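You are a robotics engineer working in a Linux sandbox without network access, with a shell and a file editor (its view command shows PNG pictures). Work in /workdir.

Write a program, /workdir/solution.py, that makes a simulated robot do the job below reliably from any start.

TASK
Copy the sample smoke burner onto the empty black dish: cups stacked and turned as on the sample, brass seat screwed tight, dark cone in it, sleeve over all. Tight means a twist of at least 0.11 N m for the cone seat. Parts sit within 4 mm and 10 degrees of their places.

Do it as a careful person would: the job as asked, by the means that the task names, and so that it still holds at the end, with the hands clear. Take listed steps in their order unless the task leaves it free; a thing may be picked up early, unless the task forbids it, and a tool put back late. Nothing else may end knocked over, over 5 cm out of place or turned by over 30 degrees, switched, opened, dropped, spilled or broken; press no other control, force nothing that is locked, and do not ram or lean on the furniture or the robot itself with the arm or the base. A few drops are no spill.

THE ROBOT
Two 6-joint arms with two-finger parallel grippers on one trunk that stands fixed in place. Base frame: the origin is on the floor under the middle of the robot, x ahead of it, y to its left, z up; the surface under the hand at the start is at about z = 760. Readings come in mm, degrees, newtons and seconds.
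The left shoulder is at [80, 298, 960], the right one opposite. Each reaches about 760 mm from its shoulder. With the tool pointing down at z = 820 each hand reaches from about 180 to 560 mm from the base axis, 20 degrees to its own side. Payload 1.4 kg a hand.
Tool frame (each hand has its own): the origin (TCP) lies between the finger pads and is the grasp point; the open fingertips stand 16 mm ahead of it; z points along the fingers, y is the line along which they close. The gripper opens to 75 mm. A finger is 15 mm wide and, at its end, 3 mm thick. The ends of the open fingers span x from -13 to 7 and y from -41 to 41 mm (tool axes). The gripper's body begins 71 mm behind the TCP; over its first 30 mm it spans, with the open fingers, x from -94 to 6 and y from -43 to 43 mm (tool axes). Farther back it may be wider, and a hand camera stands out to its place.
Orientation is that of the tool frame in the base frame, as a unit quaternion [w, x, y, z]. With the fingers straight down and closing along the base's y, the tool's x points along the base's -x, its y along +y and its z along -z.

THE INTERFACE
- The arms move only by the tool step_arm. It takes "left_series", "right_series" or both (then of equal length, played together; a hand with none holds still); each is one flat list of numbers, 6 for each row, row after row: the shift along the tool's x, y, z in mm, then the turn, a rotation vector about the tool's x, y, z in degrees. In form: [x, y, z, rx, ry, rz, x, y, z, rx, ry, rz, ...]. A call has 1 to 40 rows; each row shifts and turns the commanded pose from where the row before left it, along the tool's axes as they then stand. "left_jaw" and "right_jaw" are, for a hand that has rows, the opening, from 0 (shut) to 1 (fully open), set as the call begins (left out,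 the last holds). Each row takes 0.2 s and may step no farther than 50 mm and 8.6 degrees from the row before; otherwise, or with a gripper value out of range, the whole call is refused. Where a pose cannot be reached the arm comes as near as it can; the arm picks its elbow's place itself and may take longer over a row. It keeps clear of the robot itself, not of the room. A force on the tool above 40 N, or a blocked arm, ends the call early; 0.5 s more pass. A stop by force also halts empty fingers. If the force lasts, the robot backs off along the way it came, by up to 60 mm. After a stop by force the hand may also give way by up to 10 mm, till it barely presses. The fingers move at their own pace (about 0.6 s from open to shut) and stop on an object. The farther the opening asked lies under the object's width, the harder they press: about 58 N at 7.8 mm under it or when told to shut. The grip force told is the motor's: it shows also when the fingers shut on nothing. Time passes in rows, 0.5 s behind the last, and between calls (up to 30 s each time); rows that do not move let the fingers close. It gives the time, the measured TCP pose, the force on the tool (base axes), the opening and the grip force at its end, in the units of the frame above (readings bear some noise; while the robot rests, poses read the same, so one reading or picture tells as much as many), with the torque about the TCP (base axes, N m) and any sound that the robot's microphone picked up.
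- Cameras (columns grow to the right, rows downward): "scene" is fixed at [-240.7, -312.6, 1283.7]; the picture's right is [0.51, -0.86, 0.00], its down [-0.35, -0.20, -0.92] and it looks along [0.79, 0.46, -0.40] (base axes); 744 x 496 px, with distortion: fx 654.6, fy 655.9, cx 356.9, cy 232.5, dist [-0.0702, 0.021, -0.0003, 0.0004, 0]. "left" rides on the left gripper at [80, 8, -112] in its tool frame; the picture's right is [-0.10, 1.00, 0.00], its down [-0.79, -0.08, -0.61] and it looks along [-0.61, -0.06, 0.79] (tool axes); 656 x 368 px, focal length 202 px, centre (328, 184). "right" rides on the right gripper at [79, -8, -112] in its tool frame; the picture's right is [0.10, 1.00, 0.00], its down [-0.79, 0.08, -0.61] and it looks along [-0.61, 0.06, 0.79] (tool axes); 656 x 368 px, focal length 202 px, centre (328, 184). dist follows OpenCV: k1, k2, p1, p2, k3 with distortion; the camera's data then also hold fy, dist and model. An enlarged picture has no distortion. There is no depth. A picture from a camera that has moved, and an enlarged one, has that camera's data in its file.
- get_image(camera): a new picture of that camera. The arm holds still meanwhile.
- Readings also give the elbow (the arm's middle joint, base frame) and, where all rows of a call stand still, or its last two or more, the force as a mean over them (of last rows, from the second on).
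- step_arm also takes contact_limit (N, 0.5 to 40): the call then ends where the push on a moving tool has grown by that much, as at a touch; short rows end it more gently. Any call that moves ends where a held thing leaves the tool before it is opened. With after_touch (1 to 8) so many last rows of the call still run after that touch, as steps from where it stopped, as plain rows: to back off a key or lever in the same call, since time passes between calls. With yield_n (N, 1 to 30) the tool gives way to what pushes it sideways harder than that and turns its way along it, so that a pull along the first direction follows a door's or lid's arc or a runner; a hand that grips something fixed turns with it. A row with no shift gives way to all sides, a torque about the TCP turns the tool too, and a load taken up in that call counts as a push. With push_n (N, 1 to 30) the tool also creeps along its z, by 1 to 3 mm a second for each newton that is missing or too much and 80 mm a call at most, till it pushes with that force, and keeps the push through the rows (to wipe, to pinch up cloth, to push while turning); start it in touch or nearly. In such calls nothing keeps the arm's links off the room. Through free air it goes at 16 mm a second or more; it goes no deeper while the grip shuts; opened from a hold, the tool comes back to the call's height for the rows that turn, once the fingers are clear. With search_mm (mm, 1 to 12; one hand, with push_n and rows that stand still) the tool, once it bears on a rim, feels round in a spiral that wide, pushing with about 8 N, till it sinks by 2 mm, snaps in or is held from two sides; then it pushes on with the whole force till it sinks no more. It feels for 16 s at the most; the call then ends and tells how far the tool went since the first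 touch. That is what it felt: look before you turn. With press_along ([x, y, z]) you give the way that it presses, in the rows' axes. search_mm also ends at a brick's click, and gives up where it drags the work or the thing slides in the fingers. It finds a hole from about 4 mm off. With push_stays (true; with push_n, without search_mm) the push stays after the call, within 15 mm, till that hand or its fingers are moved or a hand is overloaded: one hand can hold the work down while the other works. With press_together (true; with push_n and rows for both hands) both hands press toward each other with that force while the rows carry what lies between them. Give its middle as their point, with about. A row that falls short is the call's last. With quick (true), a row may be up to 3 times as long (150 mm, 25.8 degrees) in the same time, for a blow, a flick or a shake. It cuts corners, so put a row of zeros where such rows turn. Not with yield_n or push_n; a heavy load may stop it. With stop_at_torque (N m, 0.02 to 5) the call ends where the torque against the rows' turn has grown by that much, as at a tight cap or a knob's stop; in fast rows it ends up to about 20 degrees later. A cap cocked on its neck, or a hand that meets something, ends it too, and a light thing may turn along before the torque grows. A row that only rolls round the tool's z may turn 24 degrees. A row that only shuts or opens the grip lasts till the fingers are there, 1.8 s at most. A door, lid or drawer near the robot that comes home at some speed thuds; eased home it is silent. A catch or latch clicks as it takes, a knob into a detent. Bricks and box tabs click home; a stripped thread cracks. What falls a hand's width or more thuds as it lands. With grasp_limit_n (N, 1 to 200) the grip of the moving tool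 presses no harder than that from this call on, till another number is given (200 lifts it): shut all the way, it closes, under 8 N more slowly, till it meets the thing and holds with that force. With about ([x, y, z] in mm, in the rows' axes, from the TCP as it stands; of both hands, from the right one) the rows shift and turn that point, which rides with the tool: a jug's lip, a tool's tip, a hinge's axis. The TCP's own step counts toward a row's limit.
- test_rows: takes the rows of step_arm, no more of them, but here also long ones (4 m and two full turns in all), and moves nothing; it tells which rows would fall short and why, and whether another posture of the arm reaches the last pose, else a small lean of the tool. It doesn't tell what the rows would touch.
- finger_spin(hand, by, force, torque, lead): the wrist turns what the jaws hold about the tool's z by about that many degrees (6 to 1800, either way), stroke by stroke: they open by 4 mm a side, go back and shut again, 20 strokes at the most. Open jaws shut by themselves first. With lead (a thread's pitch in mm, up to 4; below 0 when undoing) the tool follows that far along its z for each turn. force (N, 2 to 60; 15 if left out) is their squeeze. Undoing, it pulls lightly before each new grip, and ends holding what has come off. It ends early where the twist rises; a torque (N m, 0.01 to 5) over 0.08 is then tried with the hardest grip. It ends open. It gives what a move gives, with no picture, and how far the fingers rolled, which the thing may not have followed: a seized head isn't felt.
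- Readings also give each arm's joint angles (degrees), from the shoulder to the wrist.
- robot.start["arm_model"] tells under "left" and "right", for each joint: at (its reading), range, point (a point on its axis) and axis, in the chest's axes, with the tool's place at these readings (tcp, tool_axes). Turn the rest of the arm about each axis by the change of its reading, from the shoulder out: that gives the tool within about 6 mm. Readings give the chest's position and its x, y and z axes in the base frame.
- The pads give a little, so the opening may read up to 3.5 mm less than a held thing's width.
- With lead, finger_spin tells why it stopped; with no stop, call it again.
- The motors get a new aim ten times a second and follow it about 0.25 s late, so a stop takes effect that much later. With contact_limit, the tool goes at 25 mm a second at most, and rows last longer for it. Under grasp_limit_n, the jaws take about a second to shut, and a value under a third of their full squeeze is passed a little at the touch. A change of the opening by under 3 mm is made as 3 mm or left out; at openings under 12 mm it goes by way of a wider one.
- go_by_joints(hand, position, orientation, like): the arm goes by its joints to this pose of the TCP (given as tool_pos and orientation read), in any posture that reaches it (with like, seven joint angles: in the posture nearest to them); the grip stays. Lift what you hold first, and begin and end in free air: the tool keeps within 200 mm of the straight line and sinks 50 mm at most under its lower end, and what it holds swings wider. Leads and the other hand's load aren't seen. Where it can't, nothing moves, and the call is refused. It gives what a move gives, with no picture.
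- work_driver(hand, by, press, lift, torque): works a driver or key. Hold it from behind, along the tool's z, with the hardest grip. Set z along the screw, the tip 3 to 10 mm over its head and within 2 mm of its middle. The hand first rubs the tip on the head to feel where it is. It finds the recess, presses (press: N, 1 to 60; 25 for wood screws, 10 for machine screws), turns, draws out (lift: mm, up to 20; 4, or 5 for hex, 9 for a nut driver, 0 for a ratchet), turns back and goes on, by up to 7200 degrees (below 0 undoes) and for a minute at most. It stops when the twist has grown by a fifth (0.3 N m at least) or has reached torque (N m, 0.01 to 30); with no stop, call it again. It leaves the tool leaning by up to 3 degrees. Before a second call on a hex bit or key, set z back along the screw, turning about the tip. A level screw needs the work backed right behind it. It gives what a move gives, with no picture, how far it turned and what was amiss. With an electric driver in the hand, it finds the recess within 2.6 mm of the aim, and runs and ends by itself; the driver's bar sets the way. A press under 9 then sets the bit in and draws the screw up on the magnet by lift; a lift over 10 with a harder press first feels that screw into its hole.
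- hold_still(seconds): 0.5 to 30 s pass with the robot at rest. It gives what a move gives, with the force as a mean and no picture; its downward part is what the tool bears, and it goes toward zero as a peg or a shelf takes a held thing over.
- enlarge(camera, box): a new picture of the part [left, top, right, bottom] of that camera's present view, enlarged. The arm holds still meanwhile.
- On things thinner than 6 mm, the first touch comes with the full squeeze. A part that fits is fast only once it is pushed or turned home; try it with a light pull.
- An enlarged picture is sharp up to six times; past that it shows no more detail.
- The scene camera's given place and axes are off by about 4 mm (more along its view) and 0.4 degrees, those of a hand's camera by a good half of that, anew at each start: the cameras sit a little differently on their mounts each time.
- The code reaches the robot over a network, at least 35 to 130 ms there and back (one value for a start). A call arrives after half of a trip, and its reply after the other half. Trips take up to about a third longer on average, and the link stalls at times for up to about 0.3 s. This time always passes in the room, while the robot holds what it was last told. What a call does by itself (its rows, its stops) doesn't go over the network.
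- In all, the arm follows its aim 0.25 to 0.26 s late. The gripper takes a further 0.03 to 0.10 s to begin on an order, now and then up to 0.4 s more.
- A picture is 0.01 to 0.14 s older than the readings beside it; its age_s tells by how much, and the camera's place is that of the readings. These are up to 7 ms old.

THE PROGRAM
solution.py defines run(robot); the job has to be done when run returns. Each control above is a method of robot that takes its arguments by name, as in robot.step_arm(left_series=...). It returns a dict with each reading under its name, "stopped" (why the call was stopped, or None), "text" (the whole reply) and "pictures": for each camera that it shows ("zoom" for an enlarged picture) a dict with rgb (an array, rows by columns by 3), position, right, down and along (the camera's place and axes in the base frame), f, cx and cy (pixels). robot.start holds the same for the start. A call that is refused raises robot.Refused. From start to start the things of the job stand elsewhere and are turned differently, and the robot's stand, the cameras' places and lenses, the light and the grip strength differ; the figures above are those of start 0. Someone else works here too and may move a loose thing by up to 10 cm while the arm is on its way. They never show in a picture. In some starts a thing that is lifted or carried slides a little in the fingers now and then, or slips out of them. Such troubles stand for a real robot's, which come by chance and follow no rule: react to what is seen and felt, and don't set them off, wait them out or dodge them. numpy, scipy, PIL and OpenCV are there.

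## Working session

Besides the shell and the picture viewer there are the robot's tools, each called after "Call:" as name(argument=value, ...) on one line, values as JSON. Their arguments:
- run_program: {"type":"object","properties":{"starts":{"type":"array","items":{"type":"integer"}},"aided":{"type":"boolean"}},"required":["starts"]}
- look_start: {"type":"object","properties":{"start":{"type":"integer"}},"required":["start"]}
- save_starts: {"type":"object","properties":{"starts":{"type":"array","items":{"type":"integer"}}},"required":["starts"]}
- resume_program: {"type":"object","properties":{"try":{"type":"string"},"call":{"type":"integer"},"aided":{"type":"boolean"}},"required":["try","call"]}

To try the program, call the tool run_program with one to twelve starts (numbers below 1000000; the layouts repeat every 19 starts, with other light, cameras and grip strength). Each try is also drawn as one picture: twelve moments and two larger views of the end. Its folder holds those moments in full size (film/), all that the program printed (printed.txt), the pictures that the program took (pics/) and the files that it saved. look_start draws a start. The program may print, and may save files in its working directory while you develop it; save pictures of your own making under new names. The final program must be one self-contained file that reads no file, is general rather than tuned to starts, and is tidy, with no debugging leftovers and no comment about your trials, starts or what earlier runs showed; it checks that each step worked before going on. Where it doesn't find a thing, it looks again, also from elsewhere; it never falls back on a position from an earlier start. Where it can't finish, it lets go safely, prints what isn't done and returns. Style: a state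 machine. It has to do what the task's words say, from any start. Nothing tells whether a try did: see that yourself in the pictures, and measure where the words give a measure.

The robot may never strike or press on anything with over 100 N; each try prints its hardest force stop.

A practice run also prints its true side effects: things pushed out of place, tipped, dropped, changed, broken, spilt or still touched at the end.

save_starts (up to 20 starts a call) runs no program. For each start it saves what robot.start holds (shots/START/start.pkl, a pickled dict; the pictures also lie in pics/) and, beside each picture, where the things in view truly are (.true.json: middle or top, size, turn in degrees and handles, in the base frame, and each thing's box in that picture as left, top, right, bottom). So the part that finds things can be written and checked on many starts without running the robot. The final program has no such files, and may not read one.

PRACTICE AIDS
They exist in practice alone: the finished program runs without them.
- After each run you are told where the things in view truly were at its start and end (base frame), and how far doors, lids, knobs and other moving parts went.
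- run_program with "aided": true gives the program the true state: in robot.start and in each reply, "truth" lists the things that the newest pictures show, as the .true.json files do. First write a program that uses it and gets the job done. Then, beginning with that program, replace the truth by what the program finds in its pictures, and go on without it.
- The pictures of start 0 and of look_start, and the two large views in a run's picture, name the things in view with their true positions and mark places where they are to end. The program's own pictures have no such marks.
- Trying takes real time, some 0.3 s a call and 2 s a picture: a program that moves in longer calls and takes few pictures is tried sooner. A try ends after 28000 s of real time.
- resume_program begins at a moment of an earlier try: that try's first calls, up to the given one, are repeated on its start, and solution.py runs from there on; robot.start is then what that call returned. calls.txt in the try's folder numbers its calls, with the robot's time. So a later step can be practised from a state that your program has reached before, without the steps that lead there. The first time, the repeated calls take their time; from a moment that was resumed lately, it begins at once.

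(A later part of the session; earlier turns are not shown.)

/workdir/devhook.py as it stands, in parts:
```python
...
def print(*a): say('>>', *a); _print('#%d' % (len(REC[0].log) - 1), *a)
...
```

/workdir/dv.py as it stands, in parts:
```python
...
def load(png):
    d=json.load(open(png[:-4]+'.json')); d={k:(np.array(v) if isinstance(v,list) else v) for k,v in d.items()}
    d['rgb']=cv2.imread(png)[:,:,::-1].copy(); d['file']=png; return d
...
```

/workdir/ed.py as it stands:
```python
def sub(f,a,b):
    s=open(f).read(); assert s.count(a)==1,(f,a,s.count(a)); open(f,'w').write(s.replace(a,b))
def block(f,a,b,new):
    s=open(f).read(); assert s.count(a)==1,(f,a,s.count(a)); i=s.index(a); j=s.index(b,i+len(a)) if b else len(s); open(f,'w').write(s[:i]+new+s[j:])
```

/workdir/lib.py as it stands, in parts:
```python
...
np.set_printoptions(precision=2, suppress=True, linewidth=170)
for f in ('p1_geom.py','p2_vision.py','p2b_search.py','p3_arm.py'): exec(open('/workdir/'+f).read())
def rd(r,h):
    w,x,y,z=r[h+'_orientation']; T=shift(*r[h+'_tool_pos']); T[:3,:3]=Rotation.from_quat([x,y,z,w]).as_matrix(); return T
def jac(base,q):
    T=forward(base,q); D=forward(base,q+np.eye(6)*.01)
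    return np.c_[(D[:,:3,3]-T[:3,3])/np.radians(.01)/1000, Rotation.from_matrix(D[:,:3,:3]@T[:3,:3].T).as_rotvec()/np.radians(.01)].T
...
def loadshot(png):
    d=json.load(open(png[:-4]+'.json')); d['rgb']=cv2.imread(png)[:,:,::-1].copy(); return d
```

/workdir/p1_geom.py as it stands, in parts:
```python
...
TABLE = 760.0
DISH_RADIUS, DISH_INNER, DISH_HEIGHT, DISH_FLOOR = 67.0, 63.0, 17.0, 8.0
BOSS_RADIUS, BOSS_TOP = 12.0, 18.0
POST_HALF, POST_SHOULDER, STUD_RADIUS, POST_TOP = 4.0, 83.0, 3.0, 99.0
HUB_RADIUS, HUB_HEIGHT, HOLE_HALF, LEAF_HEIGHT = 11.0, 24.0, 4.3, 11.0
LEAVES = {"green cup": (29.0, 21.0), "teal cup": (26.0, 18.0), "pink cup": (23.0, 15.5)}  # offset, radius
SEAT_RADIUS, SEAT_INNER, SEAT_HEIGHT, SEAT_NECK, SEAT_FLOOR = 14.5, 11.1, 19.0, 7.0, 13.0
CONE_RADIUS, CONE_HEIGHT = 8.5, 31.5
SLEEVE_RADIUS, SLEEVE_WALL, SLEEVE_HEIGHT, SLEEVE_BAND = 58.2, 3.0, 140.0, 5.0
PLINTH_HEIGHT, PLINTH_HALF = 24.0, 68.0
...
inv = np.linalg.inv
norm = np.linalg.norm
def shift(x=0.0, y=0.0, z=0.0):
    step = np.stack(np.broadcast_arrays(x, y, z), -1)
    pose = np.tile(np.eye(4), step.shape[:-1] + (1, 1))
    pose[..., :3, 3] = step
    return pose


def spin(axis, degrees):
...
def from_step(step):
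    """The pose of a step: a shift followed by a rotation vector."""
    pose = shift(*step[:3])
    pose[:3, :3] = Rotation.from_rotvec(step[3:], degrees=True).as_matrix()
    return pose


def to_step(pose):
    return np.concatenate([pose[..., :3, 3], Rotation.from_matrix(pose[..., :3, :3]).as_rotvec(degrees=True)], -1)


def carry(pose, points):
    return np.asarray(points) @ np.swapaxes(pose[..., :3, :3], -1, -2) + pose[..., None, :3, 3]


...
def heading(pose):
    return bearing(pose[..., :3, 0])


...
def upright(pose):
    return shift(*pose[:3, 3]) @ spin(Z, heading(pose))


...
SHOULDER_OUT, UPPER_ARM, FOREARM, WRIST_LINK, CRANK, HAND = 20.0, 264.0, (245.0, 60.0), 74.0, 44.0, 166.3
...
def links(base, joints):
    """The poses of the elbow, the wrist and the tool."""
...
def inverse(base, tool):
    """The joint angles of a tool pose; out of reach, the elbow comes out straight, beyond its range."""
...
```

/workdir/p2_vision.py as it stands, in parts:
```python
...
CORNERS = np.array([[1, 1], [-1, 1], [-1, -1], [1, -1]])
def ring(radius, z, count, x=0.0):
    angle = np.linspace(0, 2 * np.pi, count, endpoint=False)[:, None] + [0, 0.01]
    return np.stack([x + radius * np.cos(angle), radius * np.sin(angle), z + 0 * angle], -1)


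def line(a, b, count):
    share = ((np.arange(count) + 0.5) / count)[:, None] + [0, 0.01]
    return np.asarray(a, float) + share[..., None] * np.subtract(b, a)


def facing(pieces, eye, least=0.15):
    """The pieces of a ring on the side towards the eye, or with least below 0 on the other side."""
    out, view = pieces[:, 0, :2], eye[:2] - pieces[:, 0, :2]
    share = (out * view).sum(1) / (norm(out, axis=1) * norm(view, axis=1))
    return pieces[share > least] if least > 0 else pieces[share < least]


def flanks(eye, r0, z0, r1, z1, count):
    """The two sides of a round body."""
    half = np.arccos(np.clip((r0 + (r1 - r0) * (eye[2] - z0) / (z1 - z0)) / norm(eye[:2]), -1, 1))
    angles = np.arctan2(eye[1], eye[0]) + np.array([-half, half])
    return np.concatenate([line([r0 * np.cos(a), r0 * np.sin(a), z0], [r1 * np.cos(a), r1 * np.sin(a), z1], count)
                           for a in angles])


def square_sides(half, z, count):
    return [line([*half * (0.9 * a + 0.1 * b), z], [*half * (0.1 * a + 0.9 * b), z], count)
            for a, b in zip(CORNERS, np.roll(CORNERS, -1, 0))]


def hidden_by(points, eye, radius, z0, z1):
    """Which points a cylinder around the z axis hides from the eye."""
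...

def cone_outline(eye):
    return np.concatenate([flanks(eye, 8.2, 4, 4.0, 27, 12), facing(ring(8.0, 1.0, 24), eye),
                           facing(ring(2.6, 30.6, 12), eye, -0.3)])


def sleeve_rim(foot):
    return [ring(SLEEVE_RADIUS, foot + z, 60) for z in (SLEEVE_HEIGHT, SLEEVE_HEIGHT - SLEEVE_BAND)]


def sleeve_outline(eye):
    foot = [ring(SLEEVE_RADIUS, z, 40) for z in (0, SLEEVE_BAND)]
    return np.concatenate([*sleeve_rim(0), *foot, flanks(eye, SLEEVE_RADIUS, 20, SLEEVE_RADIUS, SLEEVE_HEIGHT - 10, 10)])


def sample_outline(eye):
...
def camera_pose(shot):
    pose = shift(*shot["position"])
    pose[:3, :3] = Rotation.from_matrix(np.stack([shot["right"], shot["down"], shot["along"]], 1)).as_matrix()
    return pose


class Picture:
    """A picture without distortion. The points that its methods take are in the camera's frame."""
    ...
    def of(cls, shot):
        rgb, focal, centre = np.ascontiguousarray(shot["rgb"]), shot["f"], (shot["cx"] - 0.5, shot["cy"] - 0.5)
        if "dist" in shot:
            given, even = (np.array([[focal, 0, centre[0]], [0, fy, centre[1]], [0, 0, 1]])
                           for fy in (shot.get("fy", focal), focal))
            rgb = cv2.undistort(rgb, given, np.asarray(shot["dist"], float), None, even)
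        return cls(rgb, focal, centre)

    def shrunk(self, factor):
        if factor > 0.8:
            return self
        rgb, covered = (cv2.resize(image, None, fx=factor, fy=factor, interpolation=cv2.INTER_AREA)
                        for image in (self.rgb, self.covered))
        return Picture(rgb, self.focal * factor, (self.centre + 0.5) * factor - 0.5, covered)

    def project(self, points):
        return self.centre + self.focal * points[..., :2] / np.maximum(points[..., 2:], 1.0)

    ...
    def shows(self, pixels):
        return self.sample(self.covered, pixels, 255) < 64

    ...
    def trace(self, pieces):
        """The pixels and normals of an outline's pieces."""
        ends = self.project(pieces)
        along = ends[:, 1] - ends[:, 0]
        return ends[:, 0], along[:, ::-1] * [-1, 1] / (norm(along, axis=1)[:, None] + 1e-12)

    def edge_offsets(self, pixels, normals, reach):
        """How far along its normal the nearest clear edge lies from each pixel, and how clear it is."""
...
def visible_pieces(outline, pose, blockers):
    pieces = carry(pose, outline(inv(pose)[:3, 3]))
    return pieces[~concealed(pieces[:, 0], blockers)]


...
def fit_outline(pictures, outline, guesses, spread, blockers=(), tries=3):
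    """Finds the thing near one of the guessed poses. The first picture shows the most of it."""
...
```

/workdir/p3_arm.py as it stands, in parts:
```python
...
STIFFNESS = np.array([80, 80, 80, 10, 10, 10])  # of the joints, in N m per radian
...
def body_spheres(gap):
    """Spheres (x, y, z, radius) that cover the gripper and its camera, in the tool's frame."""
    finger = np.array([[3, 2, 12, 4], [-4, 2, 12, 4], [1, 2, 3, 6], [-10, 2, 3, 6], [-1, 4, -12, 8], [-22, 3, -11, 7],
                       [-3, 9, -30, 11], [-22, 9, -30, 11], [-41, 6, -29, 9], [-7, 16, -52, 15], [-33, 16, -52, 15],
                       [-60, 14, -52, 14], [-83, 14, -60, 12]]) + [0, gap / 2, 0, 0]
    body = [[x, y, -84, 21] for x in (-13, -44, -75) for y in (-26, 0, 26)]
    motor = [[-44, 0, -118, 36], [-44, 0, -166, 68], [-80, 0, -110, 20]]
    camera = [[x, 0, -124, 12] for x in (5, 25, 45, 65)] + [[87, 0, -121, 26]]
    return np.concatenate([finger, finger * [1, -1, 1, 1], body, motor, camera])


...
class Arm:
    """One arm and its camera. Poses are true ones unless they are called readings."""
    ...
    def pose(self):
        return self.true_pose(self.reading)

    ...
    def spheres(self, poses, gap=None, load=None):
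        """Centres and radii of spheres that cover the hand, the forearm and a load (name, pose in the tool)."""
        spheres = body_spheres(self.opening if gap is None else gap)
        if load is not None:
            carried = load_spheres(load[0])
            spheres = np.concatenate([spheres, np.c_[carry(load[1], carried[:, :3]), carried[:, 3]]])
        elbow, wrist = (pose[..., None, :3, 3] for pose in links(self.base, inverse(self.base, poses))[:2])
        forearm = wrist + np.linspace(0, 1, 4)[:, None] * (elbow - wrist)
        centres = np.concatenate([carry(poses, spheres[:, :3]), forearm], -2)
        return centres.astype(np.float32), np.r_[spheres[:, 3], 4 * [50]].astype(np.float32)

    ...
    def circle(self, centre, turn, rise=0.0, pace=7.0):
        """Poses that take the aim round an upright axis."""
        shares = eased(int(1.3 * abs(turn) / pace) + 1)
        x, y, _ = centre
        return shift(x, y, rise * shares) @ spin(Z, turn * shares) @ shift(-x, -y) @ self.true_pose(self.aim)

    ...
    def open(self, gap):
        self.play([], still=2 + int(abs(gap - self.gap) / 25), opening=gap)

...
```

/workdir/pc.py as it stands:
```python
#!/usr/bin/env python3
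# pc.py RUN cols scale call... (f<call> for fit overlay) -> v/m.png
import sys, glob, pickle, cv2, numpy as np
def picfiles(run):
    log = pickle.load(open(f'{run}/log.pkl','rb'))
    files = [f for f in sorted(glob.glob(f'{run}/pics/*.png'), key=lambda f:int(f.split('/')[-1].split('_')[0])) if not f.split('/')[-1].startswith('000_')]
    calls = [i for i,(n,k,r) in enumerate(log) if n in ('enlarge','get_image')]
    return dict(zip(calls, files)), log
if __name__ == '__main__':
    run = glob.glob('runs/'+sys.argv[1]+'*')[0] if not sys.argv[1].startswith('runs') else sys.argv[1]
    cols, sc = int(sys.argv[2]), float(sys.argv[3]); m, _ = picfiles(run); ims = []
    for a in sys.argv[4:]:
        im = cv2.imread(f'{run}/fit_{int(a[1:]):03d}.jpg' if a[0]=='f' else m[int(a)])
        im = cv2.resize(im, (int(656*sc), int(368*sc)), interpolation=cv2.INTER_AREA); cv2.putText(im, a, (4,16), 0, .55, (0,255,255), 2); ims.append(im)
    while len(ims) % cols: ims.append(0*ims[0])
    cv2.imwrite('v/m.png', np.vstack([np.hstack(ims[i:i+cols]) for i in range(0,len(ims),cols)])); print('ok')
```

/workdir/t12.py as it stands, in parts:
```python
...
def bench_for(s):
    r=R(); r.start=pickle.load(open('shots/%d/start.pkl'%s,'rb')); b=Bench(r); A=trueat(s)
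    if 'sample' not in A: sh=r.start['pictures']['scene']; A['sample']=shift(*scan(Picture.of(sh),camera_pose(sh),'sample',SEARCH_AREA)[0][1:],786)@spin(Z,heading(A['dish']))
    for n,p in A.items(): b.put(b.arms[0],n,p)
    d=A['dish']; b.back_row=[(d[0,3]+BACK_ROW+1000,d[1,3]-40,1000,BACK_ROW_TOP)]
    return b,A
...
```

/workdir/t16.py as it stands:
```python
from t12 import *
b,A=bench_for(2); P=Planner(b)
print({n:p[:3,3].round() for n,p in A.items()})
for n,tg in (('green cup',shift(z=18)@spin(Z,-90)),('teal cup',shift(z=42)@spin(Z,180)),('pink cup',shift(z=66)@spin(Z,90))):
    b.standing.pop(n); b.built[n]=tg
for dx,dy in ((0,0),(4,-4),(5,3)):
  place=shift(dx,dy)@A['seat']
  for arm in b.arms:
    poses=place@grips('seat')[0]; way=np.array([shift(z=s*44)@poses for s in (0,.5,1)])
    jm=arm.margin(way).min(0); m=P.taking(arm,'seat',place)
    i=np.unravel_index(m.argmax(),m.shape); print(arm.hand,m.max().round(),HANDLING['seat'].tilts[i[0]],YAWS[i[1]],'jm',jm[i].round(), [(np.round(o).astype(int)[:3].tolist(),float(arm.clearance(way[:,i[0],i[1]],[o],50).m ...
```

View /workdir/v/m.png

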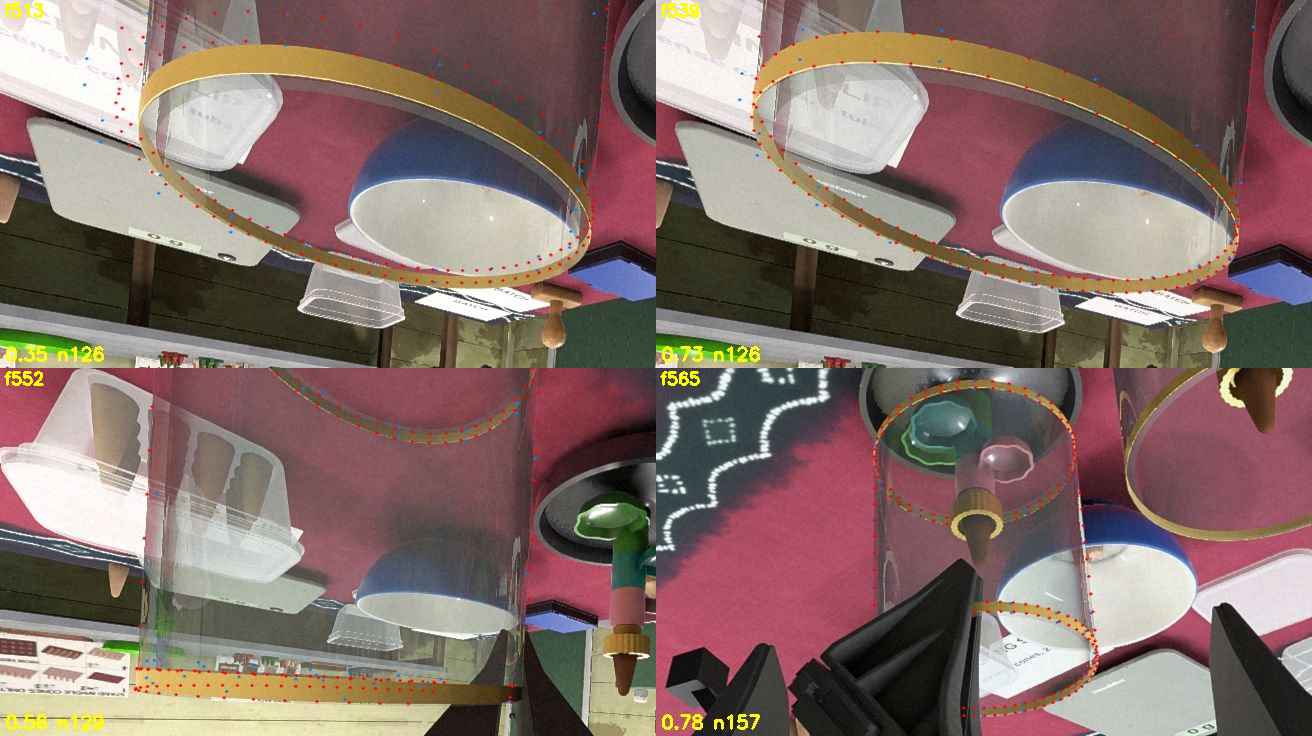

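```bash
cd /workdir && cat t15.py; cat > t18.py <<'E'
from lib import *
for run,h,a,b in (('014_start0','right',540,575),('012_start0','right',585,640)):
    L=pickle.load(open('runs/%s/log.pkl'%run,'rb')); F,_=pickle.load(open(f'runs/{run}/fits.pkl','rb'))
    R=type('R',(),{'start':dict(L[0][2],pictures={k:dict(v,rgb=np.zeros((4,4,3),np.uint8)) for k,v in L[0][2]['pictures'].items()})})
    arm=Arm(R,h); aim=rd(L[0][2],h)
    for i,(n,k,r) in enumerate(L[:b]):
        if n!='step_arm' or h+'_series' not in k: continue
        for row in np.reshape(k[h+'_series'],(-1,6)): aim=aim@from_step(row)
        T=rd(r,h)
        if r['stopped'] or any('out of reach' in x for x in r): aim=T
        if i<a: continue
        q=inverse(arm.base,T); tau=np.radians(inverse(arm.base,aim)-q)*STIFFNESS
        J=jac(arm.base,q); 
        print(i,'gap',r[h+'_finger_gap'],'z %.0f'%T[2,3],'tau',tau,'lev',J[2],'F',r[h+'_ft_force'],r[h+'_torque'])
E
python3 t18.py | sed -e 's/  */ /g' -e 's/\[ /[/g' | cut -c1-170
```

```text
from lib import *
import sys
def series(run,h):
    L=pickle.load(open('runs/%s/log.pkl'%run,'rb')); st=L[0][2]
    x,y,_=np.add(st["chest position"], st["arm_model"][h]["point"][0]); base=np.array([x,y,st["chest position"][2]+st["arm_model"][h]["point"][1][2]])
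    aim=rd(st,h); out=[]
    for i,(n,k,r) in enumerate(L):
        if n!='step_arm' or h+'_series' not in k: continue
        for row in np.reshape(k[h+'_series'],(-1,6)): aim=aim@from_step(row)
        T=rd(r,h)
        if r['stopped'] or any('out of reach' in x for x in r): aim=T; continue
        q=inverse(base,T); qa=inverse(base,aim); w=np.r_[r[h+'_ft_force'],r[h+'_torque']]
        out.append((i,q,qa-q,jac(base,q).T@w,w,(aim-T)[:3,3]))
    return base,out
if __name__=='__main__':
    base,out=series(sys.argv[1],sys.argv[2])
    for i,q,dq,tau,w,d in out:
        if int(sys.argv[3])<=i<int(sys.argv[4]): print(i,'dq',dq,'tau',tau,'d',d.round(1),'F',w[:3])
540 gap 26.4 z 918 tau [0.14 0.05 0.03 -0.06 -0. -0.01] lev [0. -0.49 -0.39 -0.16 0.01 -0. ] F [0.5, 0.1, 2.4] [-0.04, 0.09, -0.01]
541 gap 26.4 z 916 tau [0.1 -0.14 -0.42 0.02 0. 0.02] lev [0. -0.48 -0.39 -0.16 0.01 -0. ] F [1.5, 0.0, 0.7] [-0.02, 0.01, 0.03]
542 gap 26.4 z 916 tau [0.11 -0.36 -0.65 0.06 -0.02 0.01] lev [0. -0.48 -0.39 -0.16 0.01 -0. ] F [1.2, 0.9, 0.4] [0.0, 0.03, -0.02]
543 gap 26.4 z 916 tau [0.05 -0.43 -0.96 0.08 -0.03 0.02] lev [0. -0.48 -0.39 -0.16 0.01 -0. ] F [0.2, -0.7, -0.3] [-0.01, -0.01, 0.04]
544 gap 26.4 z 917 tau [0.06 -0.64 -0.59 -0. -0.03 0.02] lev [0. -0.48 -0.39 -0.16 0.01 -0. ] F [-2.2, -0.5, -0.3] [0.02, -0.09, -0.02]
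546 gap 26.4 z 888 tau [0.21 0.09 0.38 -0.08 -0.01 0.02] lev [0. -0.49 -0.38 -0.16 0.01 -0. ] F [0.5, 1.4, 1.6] [-0.08, 0.07, -0.04]
547 gap 26.4 z 882 tau [0.04 0.16 -0.11 0. 0.02 0.01] lev [0. -0.48 -0.37 -0.16 0.01 -0. ] F [-0.1, -1.5, 0.8] [0.03, -0.01, -0.02]
548 gap 26.4 z 881 tau [-0.03 0.28 -0.39 0.07 0.04 -0.01] lev [0. -0.48 -0.37 -0.16 0.01 -0. ] F [-0.5, 0.4, 0.4] [0.0, 0.01, -0.01]
549 gap 5.5 z 881 tau [-0.14 0.29 -0.5 0.09 0.04 0.03] lev [0. -0.48 -0.37 -0.16 0.01 -0. ] F [-0.9, -0.7, 1.5] [0.01, 0.11, 0.01]
550 gap 5.5 z 881 tau [-0.06 0.25 -0.37 0.07 0.01 0.03] lev [0. -0.48 -0.37 -0.16 0.01 -0. ] F [-0.4, 0.0, 1.4] [-0.01, 0.09, -0.03]
551 gap 5.5 z 886 tau [0.05 -1.4 -1.85 -0.18 -0.03 0.06] lev [0. -0.47 -0.37 -0.15 0.01 -0. ] F [-0.9, -0.5, -3.7] [0.1, 0.0, -0.03]
554 gap 5.5 z 1018 tau [0.19 -2.52 -0.79 -0.27 -0.01 0.13] lev [0. -0.54 -0.38 -0.13 0.04 -0.01] F [2.9, 2.1, -1.1] [0.0, 0.15, -0.01]
556 gap 5.5 z 1039 tau [0.06 -2.23 -0.48 -0.35 -0.04 0.09] lev [0. -0.54 -0.39 -0.14 0.03 -0. ] F [-1.4, -0.8, -3.7] [0.06, 0.11, 0.0]
558 gap 5.5 z 1042 tau [-0.03 -1.31 -1.76 -0.25 -0.01 0.07] lev [0. -0.54 -0.39 -0.15 0.03 -0. ] F [8.0, 5.5, 1.5] [-0.06, 0.13, 0.0]
560 gap 5.5 z 982 tau [-0.06 -0.77 -1.87 -0.28 0.03 0.06] lev [0. -0.54 -0.4 -0.15 0.03 -0. ] F [2.7, 0.8, -1.2] [0.02, 0.15, -0.03]
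562 gap 5.5 z 951 tau [-0.13 -0.45 -1.48 -0.26 0.02 0.09] lev [0. -0.54 -0.4 -0.15 0.03 -0. ] F [1.2, 1.6, -1.1] [0.04, 0.09, 0.02]
563 gap 5.5 z 945 tau [-0.37 -0.49 -2.13 -0.19 0.02 0.1 ] lev [0. -0.54 -0.39 -0.14 0.03 -0. ] F [-7.2, -7.4, -3.0] [0.12, 0.01, 0.04]
564 gap 5.5 z 946 tau [-0.19 -0.44 -2.41 -0.16 0.03 0.11] lev [0. -0.54 -0.39 -0.14 0.03 -0. ] F [-7.5, -6.6, -3.1] [0.11, 0.03, -0.08]
566 gap 5.5 z 928 tau [-0.24 0.07 -2.06 -0.27 0.04 0.14] lev [0. -0.54 -0.39 -0.15 0.03 -0. ] F [0.1, -0.2, -1.5] [0.03, 0.11, 0.01]
567 gap 5.5 z 925 tau [-0.12 -0.27 -1.67 -0.26 -0.01 0.16] lev [0. -0.54 -0.39 -0.15 0.03 -0. ] F [0.6, 0.7, -1.0] [0.01, 0.12, 0.0]
569 gap 5.5 z 922 tau [-0.26 -0.51 -1.79 -0.26 -0. 0.12] lev [0. -0.54 -0.39 -0.14 0.03 -0. ] F [-3.4, -2.9, -1.6] [0.07, 0.07, -0.02]
570 gap 5.5 z 922 tau [-0.32 -0.73 -1.84 -0.24 -0.01 0.09] lev [0. -0.54 -0.39 -0.14 0.03 -0. ] F [-5.1, -4.1, -2.5] [0.09, 0.02, -0.02]
571 gap 5.5 z 923 tau [-0.38 -0.95 -1.81 -0.23 -0.01 0.06] lev [0. -0.54 -0.39 -0.14 0.03 -0. ] F [-0.1, -0.1, -2.2] [0.01, 0.1, 0.0]
572 gap 5.5 z 923 tau [-0.25 -1.04 -1.86 -0.21 0. 0.04] lev [0. -0.54 -0.39 -0.14 0.03 -0. ] F [6.7, 6.2, -0.6] [-0.03, 0.09, 0.05]
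574 gap 5.5 z 923 tau [-0.19 -1.23 -1.66 -0.23 -0.03 0.03] lev [0. -0.54 -0.39 -0.14 0.03 -0. ] F [0.9, 1.8, -2.2] [0.03, 0.08, 0.0]
585 gap 26.1 z 919 tau [0.47 0.57 -0.7 0.01 0.03 -0.03] lev [0. -0.48 -0.37 -0.13 0.01 -0. ] F [-0.5, -0.1, 1.2] [-0.01, 0.1, 0.03]
587 gap 26.1 z 884 tau [0.31 0.71 -0.43 0.01 0.05 -0.04] lev [0. -0.48 -0.36 -0.13 0.01 -0. ] F [-0.2, 0.2, 1.6] [-0.01, 0.04, 0.01]
588 gap 26.1 z 882 tau [0.47 0.66 -0.6 0.07 -0.01 -0.04] lev [0. -0.48 -0.36 -0.13 0.01 -0. ] F [4.7, 1.8, 1.5] [-0.06, 0.04, -0.02]
589 gap 4.5 z 881 tau [0.25 0.39 -0.18 0. 0.04 -0.02] lev [0. -0.48 -0.36 -0.13 0.01 -0. ] F [0.0, -0.7, 1.1] [0.01, 0.09, 0.05]
590 gap 4.5 z 881 tau [0.27 0.38 -0.17 -0. 0.04 -0.03] lev [0. -0.48 -0.36 -0.13 0.01 -0. ] F [-0.4, -0.8, 1.4] [-0.02, 0.1, 0.07]
591 gap 4.5 z 886 tau [0.23 -1.62 -1.83 -0.09 0.03 -0. ] lev [0. -0.47 -0.35 -0.12 0.01 -0. ] F [-1.2, -1.3, -3.6] [0.06, 0.01, -0.01]
593 gap 4.5 z 1028 tau [0.29 0.94 -4.1 0.03 -0.08 0.05] lev [0. -0.53 -0.36 -0.12 0.01 -0. ] F [-1.6, -2.4, -3.0] [0.06, 0.12, -0.01]
595 gap 4.5 z 1032 tau [0.34 0.46 -3.53 -0.08 -0.1 0.1 ] lev [0. -0.54 -0.37 -0.13 0.01 -0. ] F [-2.6, -5.7, -3.9] [0.04, 0.12, 0.03]
598 gap 4.5 z 974 tau [0.19 -1.28 -1.25 -0.23 -0.06 0.1 ] lev [0. -0.54 -0.38 -0.13 0.01 -0. ] F [-4.3, -6.9, -4.0] [0.15, 0.04, 0.01]
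599 gap 4.5 z 976 tau [0.15 -1.68 -1.02 -0.22 -0.06 0.11] lev [0. -0.54 -0.38 -0.13 0.01 -0. ] F [7.2, 9.0, -0.2] [0.0, 0.15, 0.04]
601 gap 4.5 z 947 tau [0.25 -1.46 -1.23 -0.2 -0.08 0.1 ] lev [0. -0.54 -0.38 -0.13 0.01 -0. ] F [-1.4, -3.1, -2.4] [0.1, 0.16, -0.01]
605 gap 4.5 z 948 tau [0.4 -1.59 -0.93 -0.22 -0.1 0.07] lev [0. -0.54 -0.38 -0.13 0.01 -0. ] F [-0.4, 0.3, -2.4] [0.08, 0.09, 0.02]
607 gap 4.3 z 1029 tau [-0.03 1.13 -5.11 0.17 -0.01 0.09] lev [0. -0.53 -0.35 -0.11 0.02 -0. ] F [-1.5, -0.9, -3.2] [0.06, 0.06, 0.01]
609 gap 4.3 z 1033 tau [-0.04 -0.26 -3.23 -0.02 -0.04 0.09] lev [0. -0.53 -0.35 -0.12 0.02 -0. ] F [6.4, 9.4, 2.9] [-0.05, 0.17, 0.01]
612 gap 4.3 z 977 tau [-0.01 -1.34 -1.93 -0.14 -0.05 0.1 ] lev [0. -0.53 -0.38 -0.13 0.02 -0. ] F [1.9, 3.0, -0.7] [0.02, 0.16, 0.01]
614 gap 4.3 z 948 tau [0.06 -1.43 -1.29 -0.21 -0.07 0.08] lev [0. -0.53 -0.38 -0.13 0.02 -0. ] F [2.6, 3.9, -1.1] [0.01, 0.13, -0.03]
617 gap 4.3 z 930 tau [-0.22 -0.72 -0.7 -0.29 0.01 0.04] lev [0. -0.53 -0.38 -0.13 0.02 -0. ] F [-0.5, -0.1, -0.4] [-0.03, 0.11, 0.0]
618 gap 4.3 z 924 tau [-0.32 -0.69 -1.05 -0.2 0.03 0.02] lev [0. -0.53 -0.38 -0.13 0.02 -0. ] F [-5.5, -7.8, -3.4] [0.12, 0.15, 0.0]
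621 gap 4.3 z 922 tau [0.23 -0.7 -1.7 -0.15 -0.05 0.03] lev [0. -0.53 -0.38 -0.13 0.02 -0. ] F [-3.6, -4.9, -2.7] [0.12, 0.03, 0.0]
622 gap 4.3 z 924 tau [0.2 -0.91 -1.52 -0.15 -0.08 0.04] lev [0. -0.53 -0.38 -0.13 0.02 -0. ] F [-2.7, -5.0, -3.3] [0.08, 0.1, 0.02]
624 gap 4.3 z 924 tau [0.23 -1.07 -1.45 -0.15 -0.07 0.02] lev [0. -0.53 -0.38 -0.13 0.02 -0. ] F [-1.4, -3.2, -2.8] [0.08, 0.09, 0.0]
626 gap 4.3 z 914 tau [0.3 -0.21 -1.23 -0.23 -0.06 0.03] lev [0. -0.53 -0.37 -0.13 0.02 -0. ] F [1.6, 1.7, -0.3] [-0.01, 0.11, 0.0]
627 gap 4.3 z 908 tau [0.28 -0.16 -1.59 -0.22 -0.03 0.04] lev [0. -0.53 -0.37 -0.13 0.02 -0. ] F [-0.3, -0.3, 0.2] [-0.03, 0.17, 0.01]
628 gap 4.3 z 907 tau [0.34 -0.39 -1.58 -0.23 -0.04 0.04] lev [0. -0.53 -0.37 -0.13 0.02 -0. ] F [-2.4, -3.7, -1.9] [0.04, 0.08, 0.0]
629 gap 4.3 z 910 tau [0.24 -0.49 -1.16 -0.22 -0.03 0.06] lev [0. -0.53 -0.37 -0.13 0.02 -0. ] F [3.0, 1.8, -1.3] [-0.03, 0.11, -0.01]
630 gap 4.3 z 908 tau [0.19 -0.66 -1.18 -0.17 -0.01 0.09] lev [0. -0.53 -0.37 -0.13 0.02 -0. ] F [-0.2, -0.1, -0.9] [0.04, 0.12, -0.02]
632 gap 4.3 z 906 tau [0.05 -0.83 -1.35 -0.16 0.01 0.08] lev [0. -0.53 -0.37 -0.13 0.02 -0. ] F [-0.2, -0.8, -1.8] [0.05, 0.08, -0.02]
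633 gap 4.3 z 906 tau [0.03 -0.92 -1.63 -0.14 -0.01 0.08] lev [0. -0.53 -0.37 -0.13 0.02 -0. ] F [1.9, 2.0, -1.5] [-0.03, 0.07, 0.01]
634 gap 4.3 z 906 tau [0.06 -1.02 -1.92 -0.14 -0. 0.08] lev [0. -0.53 -0.37 -0.13 0.02 -0. ] F [-0.9, -0.3, -2.3] [0.04, 0.06, -0.03]
635 gap 4.3 z 908 tau [0.12 -1.17 -1.72 -0.18 -0. 0.07] lev [0. -0.53 -0.37 -0.13 0.02 -0. ] F [0.1, -0.6, -1.4] [0.04, 0.11, -0.05]
637 gap 4.3 z 908 tau [-0.06 -1.33 -1.5 -0.19 0.01 0.09] lev [0. -0.53 -0.37 -0.13 0.02 -0. ] F [-0.6, -1.5, -1.9] [0.02, 0.09, -0.04]
639 gap 4.3 z 904 tau [-0.1 -0.8 -1. -0.21 -0.01 0.08] lev [0. -0.53 -0.37 -0.13 0.02 -0. ] F [4.6, 7.1, -1.4] [-0.06, 0.09, 0.02]
```

```bash
cd /workdir && cat > t19.py <<'E'
from t12 import *
from pc import picfiles
ims=[]
def draw(pic,cam,arm,box,k):
    im=cv2.resize(np.clip(255*(pic.rgb[box[1]:box[3],box[0]:box[2],::-1]/255)**.6,0,255).astype(np.uint8),None,fx=k,fy=k,interpolation=cv2.INTER_CUBIC)
    c,r=arm.spheres(arm.pose); c=carry(inv(cam),c)
    for p,rr in list(zip(c,r))[26:]:
        u=(pic.project(p)-box[:2]+.5)*k; cv2.circle(im,tuple(int(v) for v in u),int(rr*pic.focal/p[2]*k),(0,255,255),1)
    return im
for s in (0,5,8):
    b,A=bench_for(s); sh=b.robot.start['pictures']['scene']; pic=Picture.of(sh); cam=camera_pose(sh); arm=b.arms[0]
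    u=pic.project(carry(inv(cam)@arm.pose,[[-20,0,-110]])[0]).astype(int); x0,y0=max(u[0]-100,0),max(u[1]-125,0)
    ims.append(draw(pic,cam,arm,np.array([x0,y0,x0+200,y0+250]),2.2)); print(s,cam[:3,3],arm.pose[:3,3])
cv2.imwrite('v/m.png',np.hstack(ims))
E
python3 t19.py
```

```text
0 [-240.7 -312.6 1283.7] [ 287.5  271.7 1014.2]
5 [1181.  -535.7 1306.5] [ 287.4  421.6 1012.6]
8 [ 992.2 -521.9 1261.2] [ 251.9  105.8 1014.2]
```

View /workdir/v/m.png

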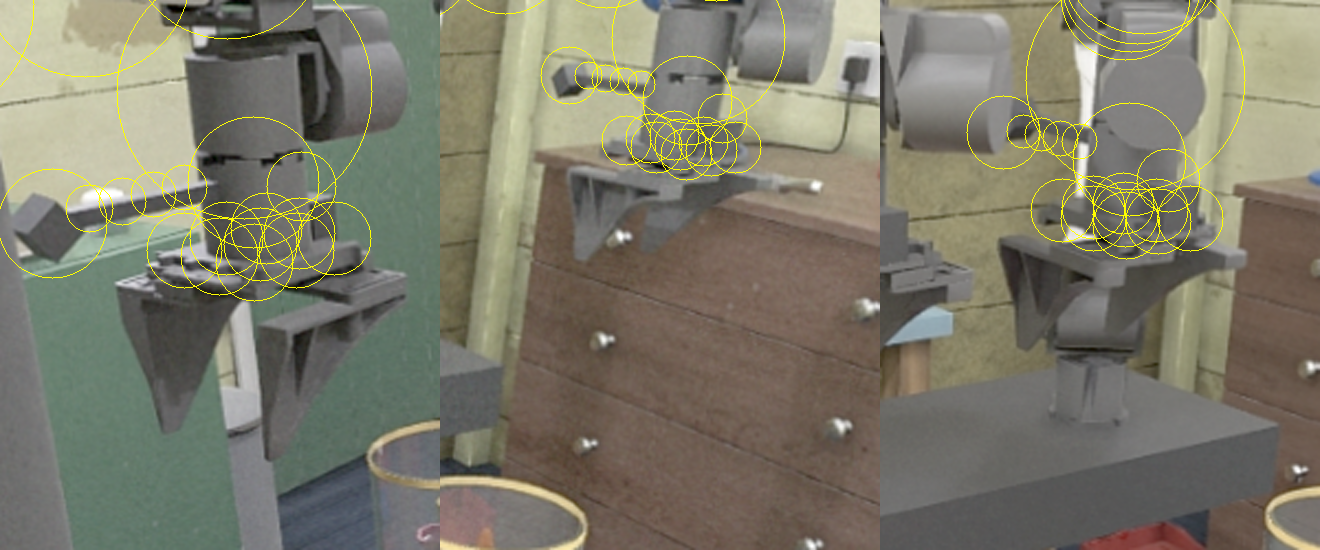

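```bash
cd /workdir && python3 - <<'E'
from ed import *
sub('p1_geom.py','14.5, 11.1, 19.0, 7.0, 13.0','14.5, 11.1, 19.0, 7.0, 14.75')
sub('p1_geom.py','CONE_RADIUS, CONE_HEIGHT = 8.5, 31.5\n','CONE_RADIUS, CONE_HEIGHT = 8.65, 31.5\nCONE_PROFILE = [(7.4, 0.0), (CONE_RADIUS, 1.9), (3.5, 29.2), (1.8, CONE_HEIGHT)]  # radius, height\n')
block('p2_vision.py','def cone_outline(eye):','def sleeve_rim','''def cone_outline(eye):
    points = np.concatenate([ring(radius, z, 48)[:, 0] for radius, z in CONE_PROFILE])
    axis = points.mean(0) - eye
    across = np.cross(axis, [0, 0, 1]) / norm(axis[:2])
    flat = (points - eye) @ np.array([across, np.cross(axis / norm(axis), across)]).T
    flat = flat * (axis @ axis / ((points - eye) @ axis))[:, None]
    hull = cv2.convexHull(flat.astype(np.float32), returnPoints=False)[:, 0]
    hull = np.r_[hull, hull[0]]
    way = np.r_[0, np.cumsum(norm(np.diff(flat[hull], axis=0), axis=1))]
    stations = (np.arange(60)[:, None] + [0.5, 0.6]) * way[-1] / 60
    return np.stack([np.interp(stations, way, points[hull, k]) for k in (X, Y, Z)], -1)


''')
sub('p3_arm.py','motor = [[-44, 0, -118, 36], [-44, 0, -166, 68], [-80, 0, -110, 20]]','motor = [[-44, 0, -118, 35], [-44, 0, -148, 35], [-44, 0, -178, 38], [-80, 0, -110, 20]]')
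sub('p3_arm.py','''        elbow, wrist = (pose[..., None, :3, 3] for pose in links(self.base, inverse(self.base, poses))[:2])
        forearm = wrist + np.linspace(0, 1, 4)[:, None] * (elbow - wrist)
        centres = np.concatenate([carry(poses, spheres[:, :3]), forearm], -2)
        return centres.astype(np.float32), np.r_[spheres[:, 3], 4 * [50]].astype(np.float32)''','''        elbow, wrist, _ = links(self.base, inverse(self.base, poses))
        motor = carry(wrist, [[48, 0, -WRIST_LINK], [74, 0, -WRIST_LINK]])
        forearm = wrist[..., None, :3, 3] + np.linspace(0, 1, 4)[:, None] * (elbow - wrist)[..., None, :3, 3]
        centres = np.concatenate([carry(poses, spheres[:, :3]), motor, forearm], -2)
        return centres.astype(np.float32), np.r_[spheres[:, 3], 2 * [39], 4 * [50]].astype(np.float32)''')
E
cat > t20.py <<'E'
from lib import *
from pc import picfiles
data=[]
for run in ('012_start0','014_start0','014_start1'):
    m,log=picfiles('runs/'+run); F,_=pickle.load(open(f'runs/{run}/fits.pkl','rb'))
    for a in F:
        if a[2]=='seat' and a[3] and (a[6]@a[7])[2,3]>830 and a[8]!='seat' :
            d=[b for b in F if b[2]=='dish' and b[3] and abs(b[0]-a[0])<3 and np.allclose(a[6],b[6],atol=.3)]
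            if d: data.append((run,a,d[0],Picture.of(loadshot(m[a[0]]))))
for run,a,d,p in data:
    p=p.shrunk(3*a[7][2,3]/p.focal); D=upright(d[6]@d[7]); g=inv(a[6])@D@shift(z=90)@spin(Z,heading(a[6]@a[7])-heading(D)); out=[]
    for sp in (1.5,20):
        f=fit_outline([p],seat_outline,[g],[4,4,sp,.8,.8,.1]); u=(a[6]@f.pose)[:3,3]-(a[6]@g)[:3,3]; v=a[6][:3,3]-(a[6]@g)[:3,3]; v/=norm(v)
        out+=['%.2f'%f.support,u,'along %.1f'%(u@v)]
    print(run,a[0],'old',(a[6]@a[7])[:3,3]-(a[6]@g)[:3,3],*out)
E
python3 t20.py; python3 t16.py | cut -c1-40; python3 t12.py
```

```text
012_start0 529 old [-0.41  1.   -2.33] 0.81 [-0.4   1.01 -2.31] along -1.2 0.81 [-0.15  0.73 -2.7 ] along -1.7
014_start0 477 old [-0.3   0.67 -1.99] 0.85 [-0.32  0.69 -1.94] along -1.1 0.86 [-0.11  0.47 -2.26] along -1.6
014_start1 512 old [-0.62 -0.02 -2.76] 0.89 [-0.63 -0.02 -2.75] along -0.8 0.89 [-0.42 -0.   -2.85] along -1.1
{'dish': array([438., -63., 760.]), 'gre
left 31.0 43 120.0 jm 12.0 [([438, -63, 
right 35.0 43 120.0 jm 49.0 [([438, -63,
left -78.0 43 120.0 jm 7.0 [([438, -63, 
right -70.0 43 120.0 jm 50.0 [([438, -63
left 29.0 43 120.0 jm 11.0 [([438, -63, 
right 39.0 28 160.0 jm 65.0 [([438, -63,
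 0 | gree l  53 t20 | teal l  51 t28 | pink l  52 t20 | seat l  47 t20 [l t12 120] | cone l  50 t28 | slee r  43 t52 0s
 1 | gree r -70 t36 ->rl 49 | teal l  50 t28 | pink l  52 t28 | seat l  45 t28 [l t36 100] | cone l  49 t28 | slee r  42 t52 2s
 2 | gree r  54 t20 | teal r  52 t20 | pink r  51 t12 | seat r  39 t43 [r t20 120] | cone l  45 t43 | slee r  51 t28 0s
 3 | gree r  52 t20 | teal l  49 t28 | pink r  52 t20 | seat r  47 t20 [r t28 120] | cone r  50 t20 | slee r  48 t36 0s
 4 | gree r  52 t28 | teal l -170 t20 ->ll 51 | pink l  38 t43 | seat r  46 t28 [r t28 80] | cone l  50 t28 | slee r  46 t44 2s
 5 | gree r  52 t20 | teal r  43 t20 | pink r  51 t20 | seat r  46 t28 [r t28 100] | cone r  50 t20 | slee r  48 t36 0s
 6 | gree r  52 t20 | teal r  42 t 0 | pink r  53 t12 | seat r  48 t20 [r t20 120] | cone r  52 t20 | slee r  52 t28 0s
 7 | gree l  53 t20 | teal l  53 t20 | pink r  43 t12 | seat l  49 t20 [r t20 120] | cone l  52 t20 | slee r  52 t28 0s
 8 | gree r  52 t20 | teal r  49 t20 | pink l  43 t 0 | seat r  48 t20 [r t20 120] | cone l  47 t36 | slee r  49 t36 0s
 9 | gree l  49 t 0 | teal l  54 t20 | pink l  54 t20 | seat l  48 t20 [l t20 120] | cone l  49 t 0 | slee r  48 t36 0s
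10 | gree r  52 t20 | teal l  52 t20 | pink r  48 t 0 | seat r  49 t20 [r t20 120] | cone r  38 t 0 | slee r  52 t28 0s
11 | gree r  39 t 0 | teal l  53 t20 | pink r  52 t20 | seat l  38 t12 [l t20 120] | cone l  52 t20 | slee r  51 t28 0s
12 | gree r  52 t20 | teal l  52 t20 | pink r  51 t20 | seat r  49 t20 [r t20 120] | cone r  52 t20 | slee r  49 t36 0s
13 | gree l  53 t20 | teal l  52 t20 | pink r -102 t 0 ->rl 51 | seat l  47 t20 [l t20 100] | cone l  52 t20 | slee r  47 t36 2s
14 | gree r  48 t 0 | teal r  49 t20 | pink l  51 t20 | seat r  49 t20 [r t20 120] | cone r  52 t20 | slee r  52 t28 0s
15 | gree r  44 t36 | teal l  52 t28 | pink l  51 t28 | seat r  48 t20 [r t28 120] | cone r  51 t20 | slee r  48 t36 0s
16 | gree r  45 t 0 | teal r  53 t20 | pink r  51 t20 | seat r  36 t43 [r t20 120] | cone r  52 t20 | slee r  52 t28 0s
17 | gree r  53 t20 | teal l  47 t 0 | pink l  48 t 0 | seat r  47 t28 [l t12 120] | cone r  49 t20 | slee r  49 t36 0s
18 | gree l  52 t20 | teal l  52 t20 | pink l  53 t20 | seat l  48 t20 [l t20 120] | cone l  52 t20 | slee r  46 t44 0s
```

```bash
cd /workdir && for r in 012_start0 014_start0 014_start1 014_start2; do grep -A2 "== check_cup" runs/$r/trace.txt | grep "cup OK" | sed -e 's/  */ /g' -e 's/\[ /[/g' | cut -d' ' -f3,10-15 | tr '\n' ';'; grep " lower" runs/$r/trace.txt | cut -d' ' -f3 | tr '\n' ' '; echo; done
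cat > t21.py <<'E'
from lib import *
from pc import picfiles
data=[]
for run in ('012_start0','014_start0','014_start1','014_start2'):
    m,log=picfiles('runs/'+run); F,_=pickle.load(open(f'runs/{run}/fits.pkl','rb'))
    first=min(a[0] for a in F if a[8])
    for a in F:
        if a[2]=='dish' and a[3] and a[0]<first and a[4]>.85 and a[7][2,3]<330:
            ps=[Picture.of(loadshot(m[a[0]]))]
            if a[0]-1 in m and not any(b[0]==a[0]-1 for b in F) and log[a[0]-1][2]['pictures'].get('zoom') and ps[0].focal>1000: ps.append(Picture.of(loadshot(m[a[0]-1])))
            data.append((a,ps))
print(len(data))
names='R1 z1 R2 z2 Rb zb sh'.split(); x=np.array([67,17,63,17,12,18,83.])
def outl(x,eye):
    parts=[ring(x[0],x[1],60),ring(x[2],x[3],60),ring(x[4],x[5],16)]
    vis=np.concatenate([~hidden_by(np.concatenate([ring(67,17,60),ring(63,17,60),ring(12,18,16)])[:,0],eye,6.5,0,99)])
    parts=[np.concatenate(parts)[vis]]
    parts+=[line([*POST_HALF*c,23],[*POST_HALF*c,82],20) for c in CORNERS if (c*eye[:2]).max()>POST_HALF]
    parts+=[s for s in square_sides(POST_HALF,x[6],5) if s[2,0,:2]@eye[:2]>.3*POST_HALF*norm(eye[:2])]
    parts+=[flanks(eye,STUD_RADIUS,89,STUD_RADIUS,97,6),facing(ring(1.9,POST_TOP,12),eye,-.5)]
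    return np.concatenate(parts)
D=np.zeros((len(data),6))
for reach in (4,3,2,2):
    obs=[]
    for (a,ps),d in zip(data,D):
        eye=inv(a[7])[:3,3]; P=carry(a[7]@from_step(d),outl(x,eye)); o=[]
        for p in ps:
            px,nn=p.trace(P); off,w=p.edge_offsets(px,nn,reach); o.append((px+off[:,None]*nn,nn,w*p.shows(px)))
        obs.append(o)
    def res(v):
        xx=np.r_[67,v[:6]]; out=[]
        for (a,ps),d,o in zip(data,v[6:].reshape(-1,6),obs):
            P=carry(a[7]@from_step(d),outl(xx,inv(a[7])[:3,3]))[:,0]
            out+=[((p.project(P)-q)*nn).sum(1)*w for p,(q,nn,w) in zip(ps,o)]
        return np.concatenate(out)
    r=least_squares(res,np.r_[x[1:],D.ravel()],loss='cauchy',f_scale=.5,max_nfev=6); x[1:],D=r.x[:6],r.x[6:].reshape(-1,6); print(dict(zip(names,x.round(2).tolist())),np.median(abs(r.fun[r.fun!=0])),D[:,2].mean())
E
python3 t21.py
```

```text
green 0.91 d [0.1 0.3 -2.5 0.0];teal 0.92 d [0.8 1.0 -1.3 0.3];pink 0.66 d [0.3 0.0 -2.2 0.1];lower_sleeve lower_sleeve: lower_sleeve 
green 0.91 d [-0.4 0.6 -2.7 0.0];teal 0.92 d [0.9 1.1 -1.6 0.3];pink 0.90 d [1.0 -1.1 -2.3 0.4];-2.2 -3.5 -2.5 -1.3 0.3 lower_sleeve lower_sleeve: 
green 0.79 d [-0.2 -0.3 -2.0 0.4];teal 0.68 d [0.3 1.1 -2.6 -0.0];pink 0.68 d [-0.2 -0.2 -2.2 0.1];-2.4 -2.4 -1.7 -1.1 2.7 
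green 0.91 d [-0.2 0.1 -2.2 0.0];teal 0.71 d [-0.3 0.5 -1.8 0.4];pink 0.91 d [0.2 -0.0 -2.8 0.1];-2.4 -2.4 -0.8 
6
{'R1': 67.0, 'z1': 17.07, 'R2': 62.81, 'z2': 17.07, 'Rb': 12.15, 'zb': 15.11, 'sh': 83.03} 0.14423988728925782 0.1778524016033682
{'R1': 67.0, 'z1': 17.17, 'R2': 62.82, 'z2': 17.18, 'Rb': 12.09, 'zb': 15.16, 'sh': 83.13} 0.13123309385604595 0.07247337480570198
{'R1': 67.0, 'z1': 17.26, 'R2': 62.82, 'z2': 17.26, 'Rb': 12.08, 'zb': 15.24, 'sh': 83.21} 0.1272920181160599 -0.006721935762887307
{'R1': 67.0, 'z1': 17.29, 'R2': 62.82, 'z2': 17.29, 'Rb': 12.08, 'zb': 15.27, 'sh': 83.24} 0.126305349621397 -0.041462446372015675
```

```bash
cd /workdir && python3 - <<'E'
from ed import *
sub('p1_geom.py','67.0, 63.0, 17.0, 8.0','67.0, 62.8, 19.5, 8.0')
sub('p1_geom.py','12.0, 18.0','12.0, 17.6')
sub('p1_geom.py','4.0, 83.0, 3.0, 99.0','4.0, 85.4, 3.0, 99.0')
sub('p1_geom.py','7.0, 14.75','7.0, 14.6')
E
for r in 012_start0 014_start0 014_start1; do awk '/== screw/{t=$7} /seat OK/&&t&&!/held/{gsub(/\[ */,"");gsub(/\]/,""); printf "%d:%s ", t,$(NF-4)} /== fetch/{t=0}' runs/$r/trace.txt; echo; done
cat > t22.py <<'E'
from lib import *
from pc import picfiles
ims=[]
for run in ('014_start0','014_start1','014_start2'):
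    m,log=picfiles('runs/'+run); F,_=pickle.load(open(f'runs/{run}/fits.pkl','rb'))
    first=min(a[0] for a in F if a[8])
    a=[a for a in F if a[2]=='dish' and a[3] and a[0]<first and a[7][2,3]<330][-1]
    ps=[Picture.of(loadshot(m[a[0]-1])),Picture.of(loadshot(m[a[0]]))]
    f=fit_outline(ps,dish_outline,[a[7]@shift(z=-2.3)],[4,4,4,.8,.8,2]); print(f.support,a[4],to_step(inv(a[7])@f.pose))
    p=ps[1]; u=p.project(carry(f.pose,[[0,0,92]])[0]).astype(int); k=3; o=np.maximum(u-[60,60],0)
    im=cv2.resize(p.rgb[o[1]:o[1]+120,o[0]:o[0]+120,::-1],(360,360),interpolation=cv2.INTER_CUBIC)
    for q in p.project(visible_pieces(dish_outline,f.pose,[])[:,0]): cv2.circle(im,tuple(int(v) for v in (q-o+.5)*k),2,(0,0,255),-1)
    ims.append(im)
cv2.imwrite('v/m.png',np.hstack(ims))
E
python3 t22.py
```

```text
80:852.8 199:852.3 319:852.0 438:851.5 556:851.5 675:850.8 794:850.6 913:850.6 1032:850.6 1151:850.3 1269:849.8 1389:849.5 1507:849.9 1626:849.6 1745:849.2 1864:849.0 1983:849.0 2102:848.7 2102:849.3 
70:852.6 189:852.3 309:852.0 428:852.0 547:851.5 667:851.1 786:851.0 906:850.7 1025:850.2 1145:849.7 1264:849.4 1383:849.4 1503:849.3 1622:848.9 1741:848.6 1860:848.0 1980:848.0 2099:847.7 2099:847.7 
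70:852.7 169:852.3 269:852.4 369:852.0 468:851.8 568:851.3 668:851.1 767:850.9 867:850.7 966:850.5 1066:850.0 1165:849.8 1265:849.4 1365:849.3 1464:848.9 1564:849.1 1663:848.5 1762:848.2 1862:848.1 1961:847.6 2061:847.4 2160:846.3 2160:848.2 
0.9633333333333334 0.9123053091918956 [-0.22  0.01 -2.19  0.01 -0.03 -0.14]
0.9531772575250836 0.8973944109908976 [-0.2   0.02 -2.22  0.   -0.03  0.06]
0.9641693811074918 0.9234621814781414 [-0.14 -0.21 -2.2   0.    0.01 -0.01]
```

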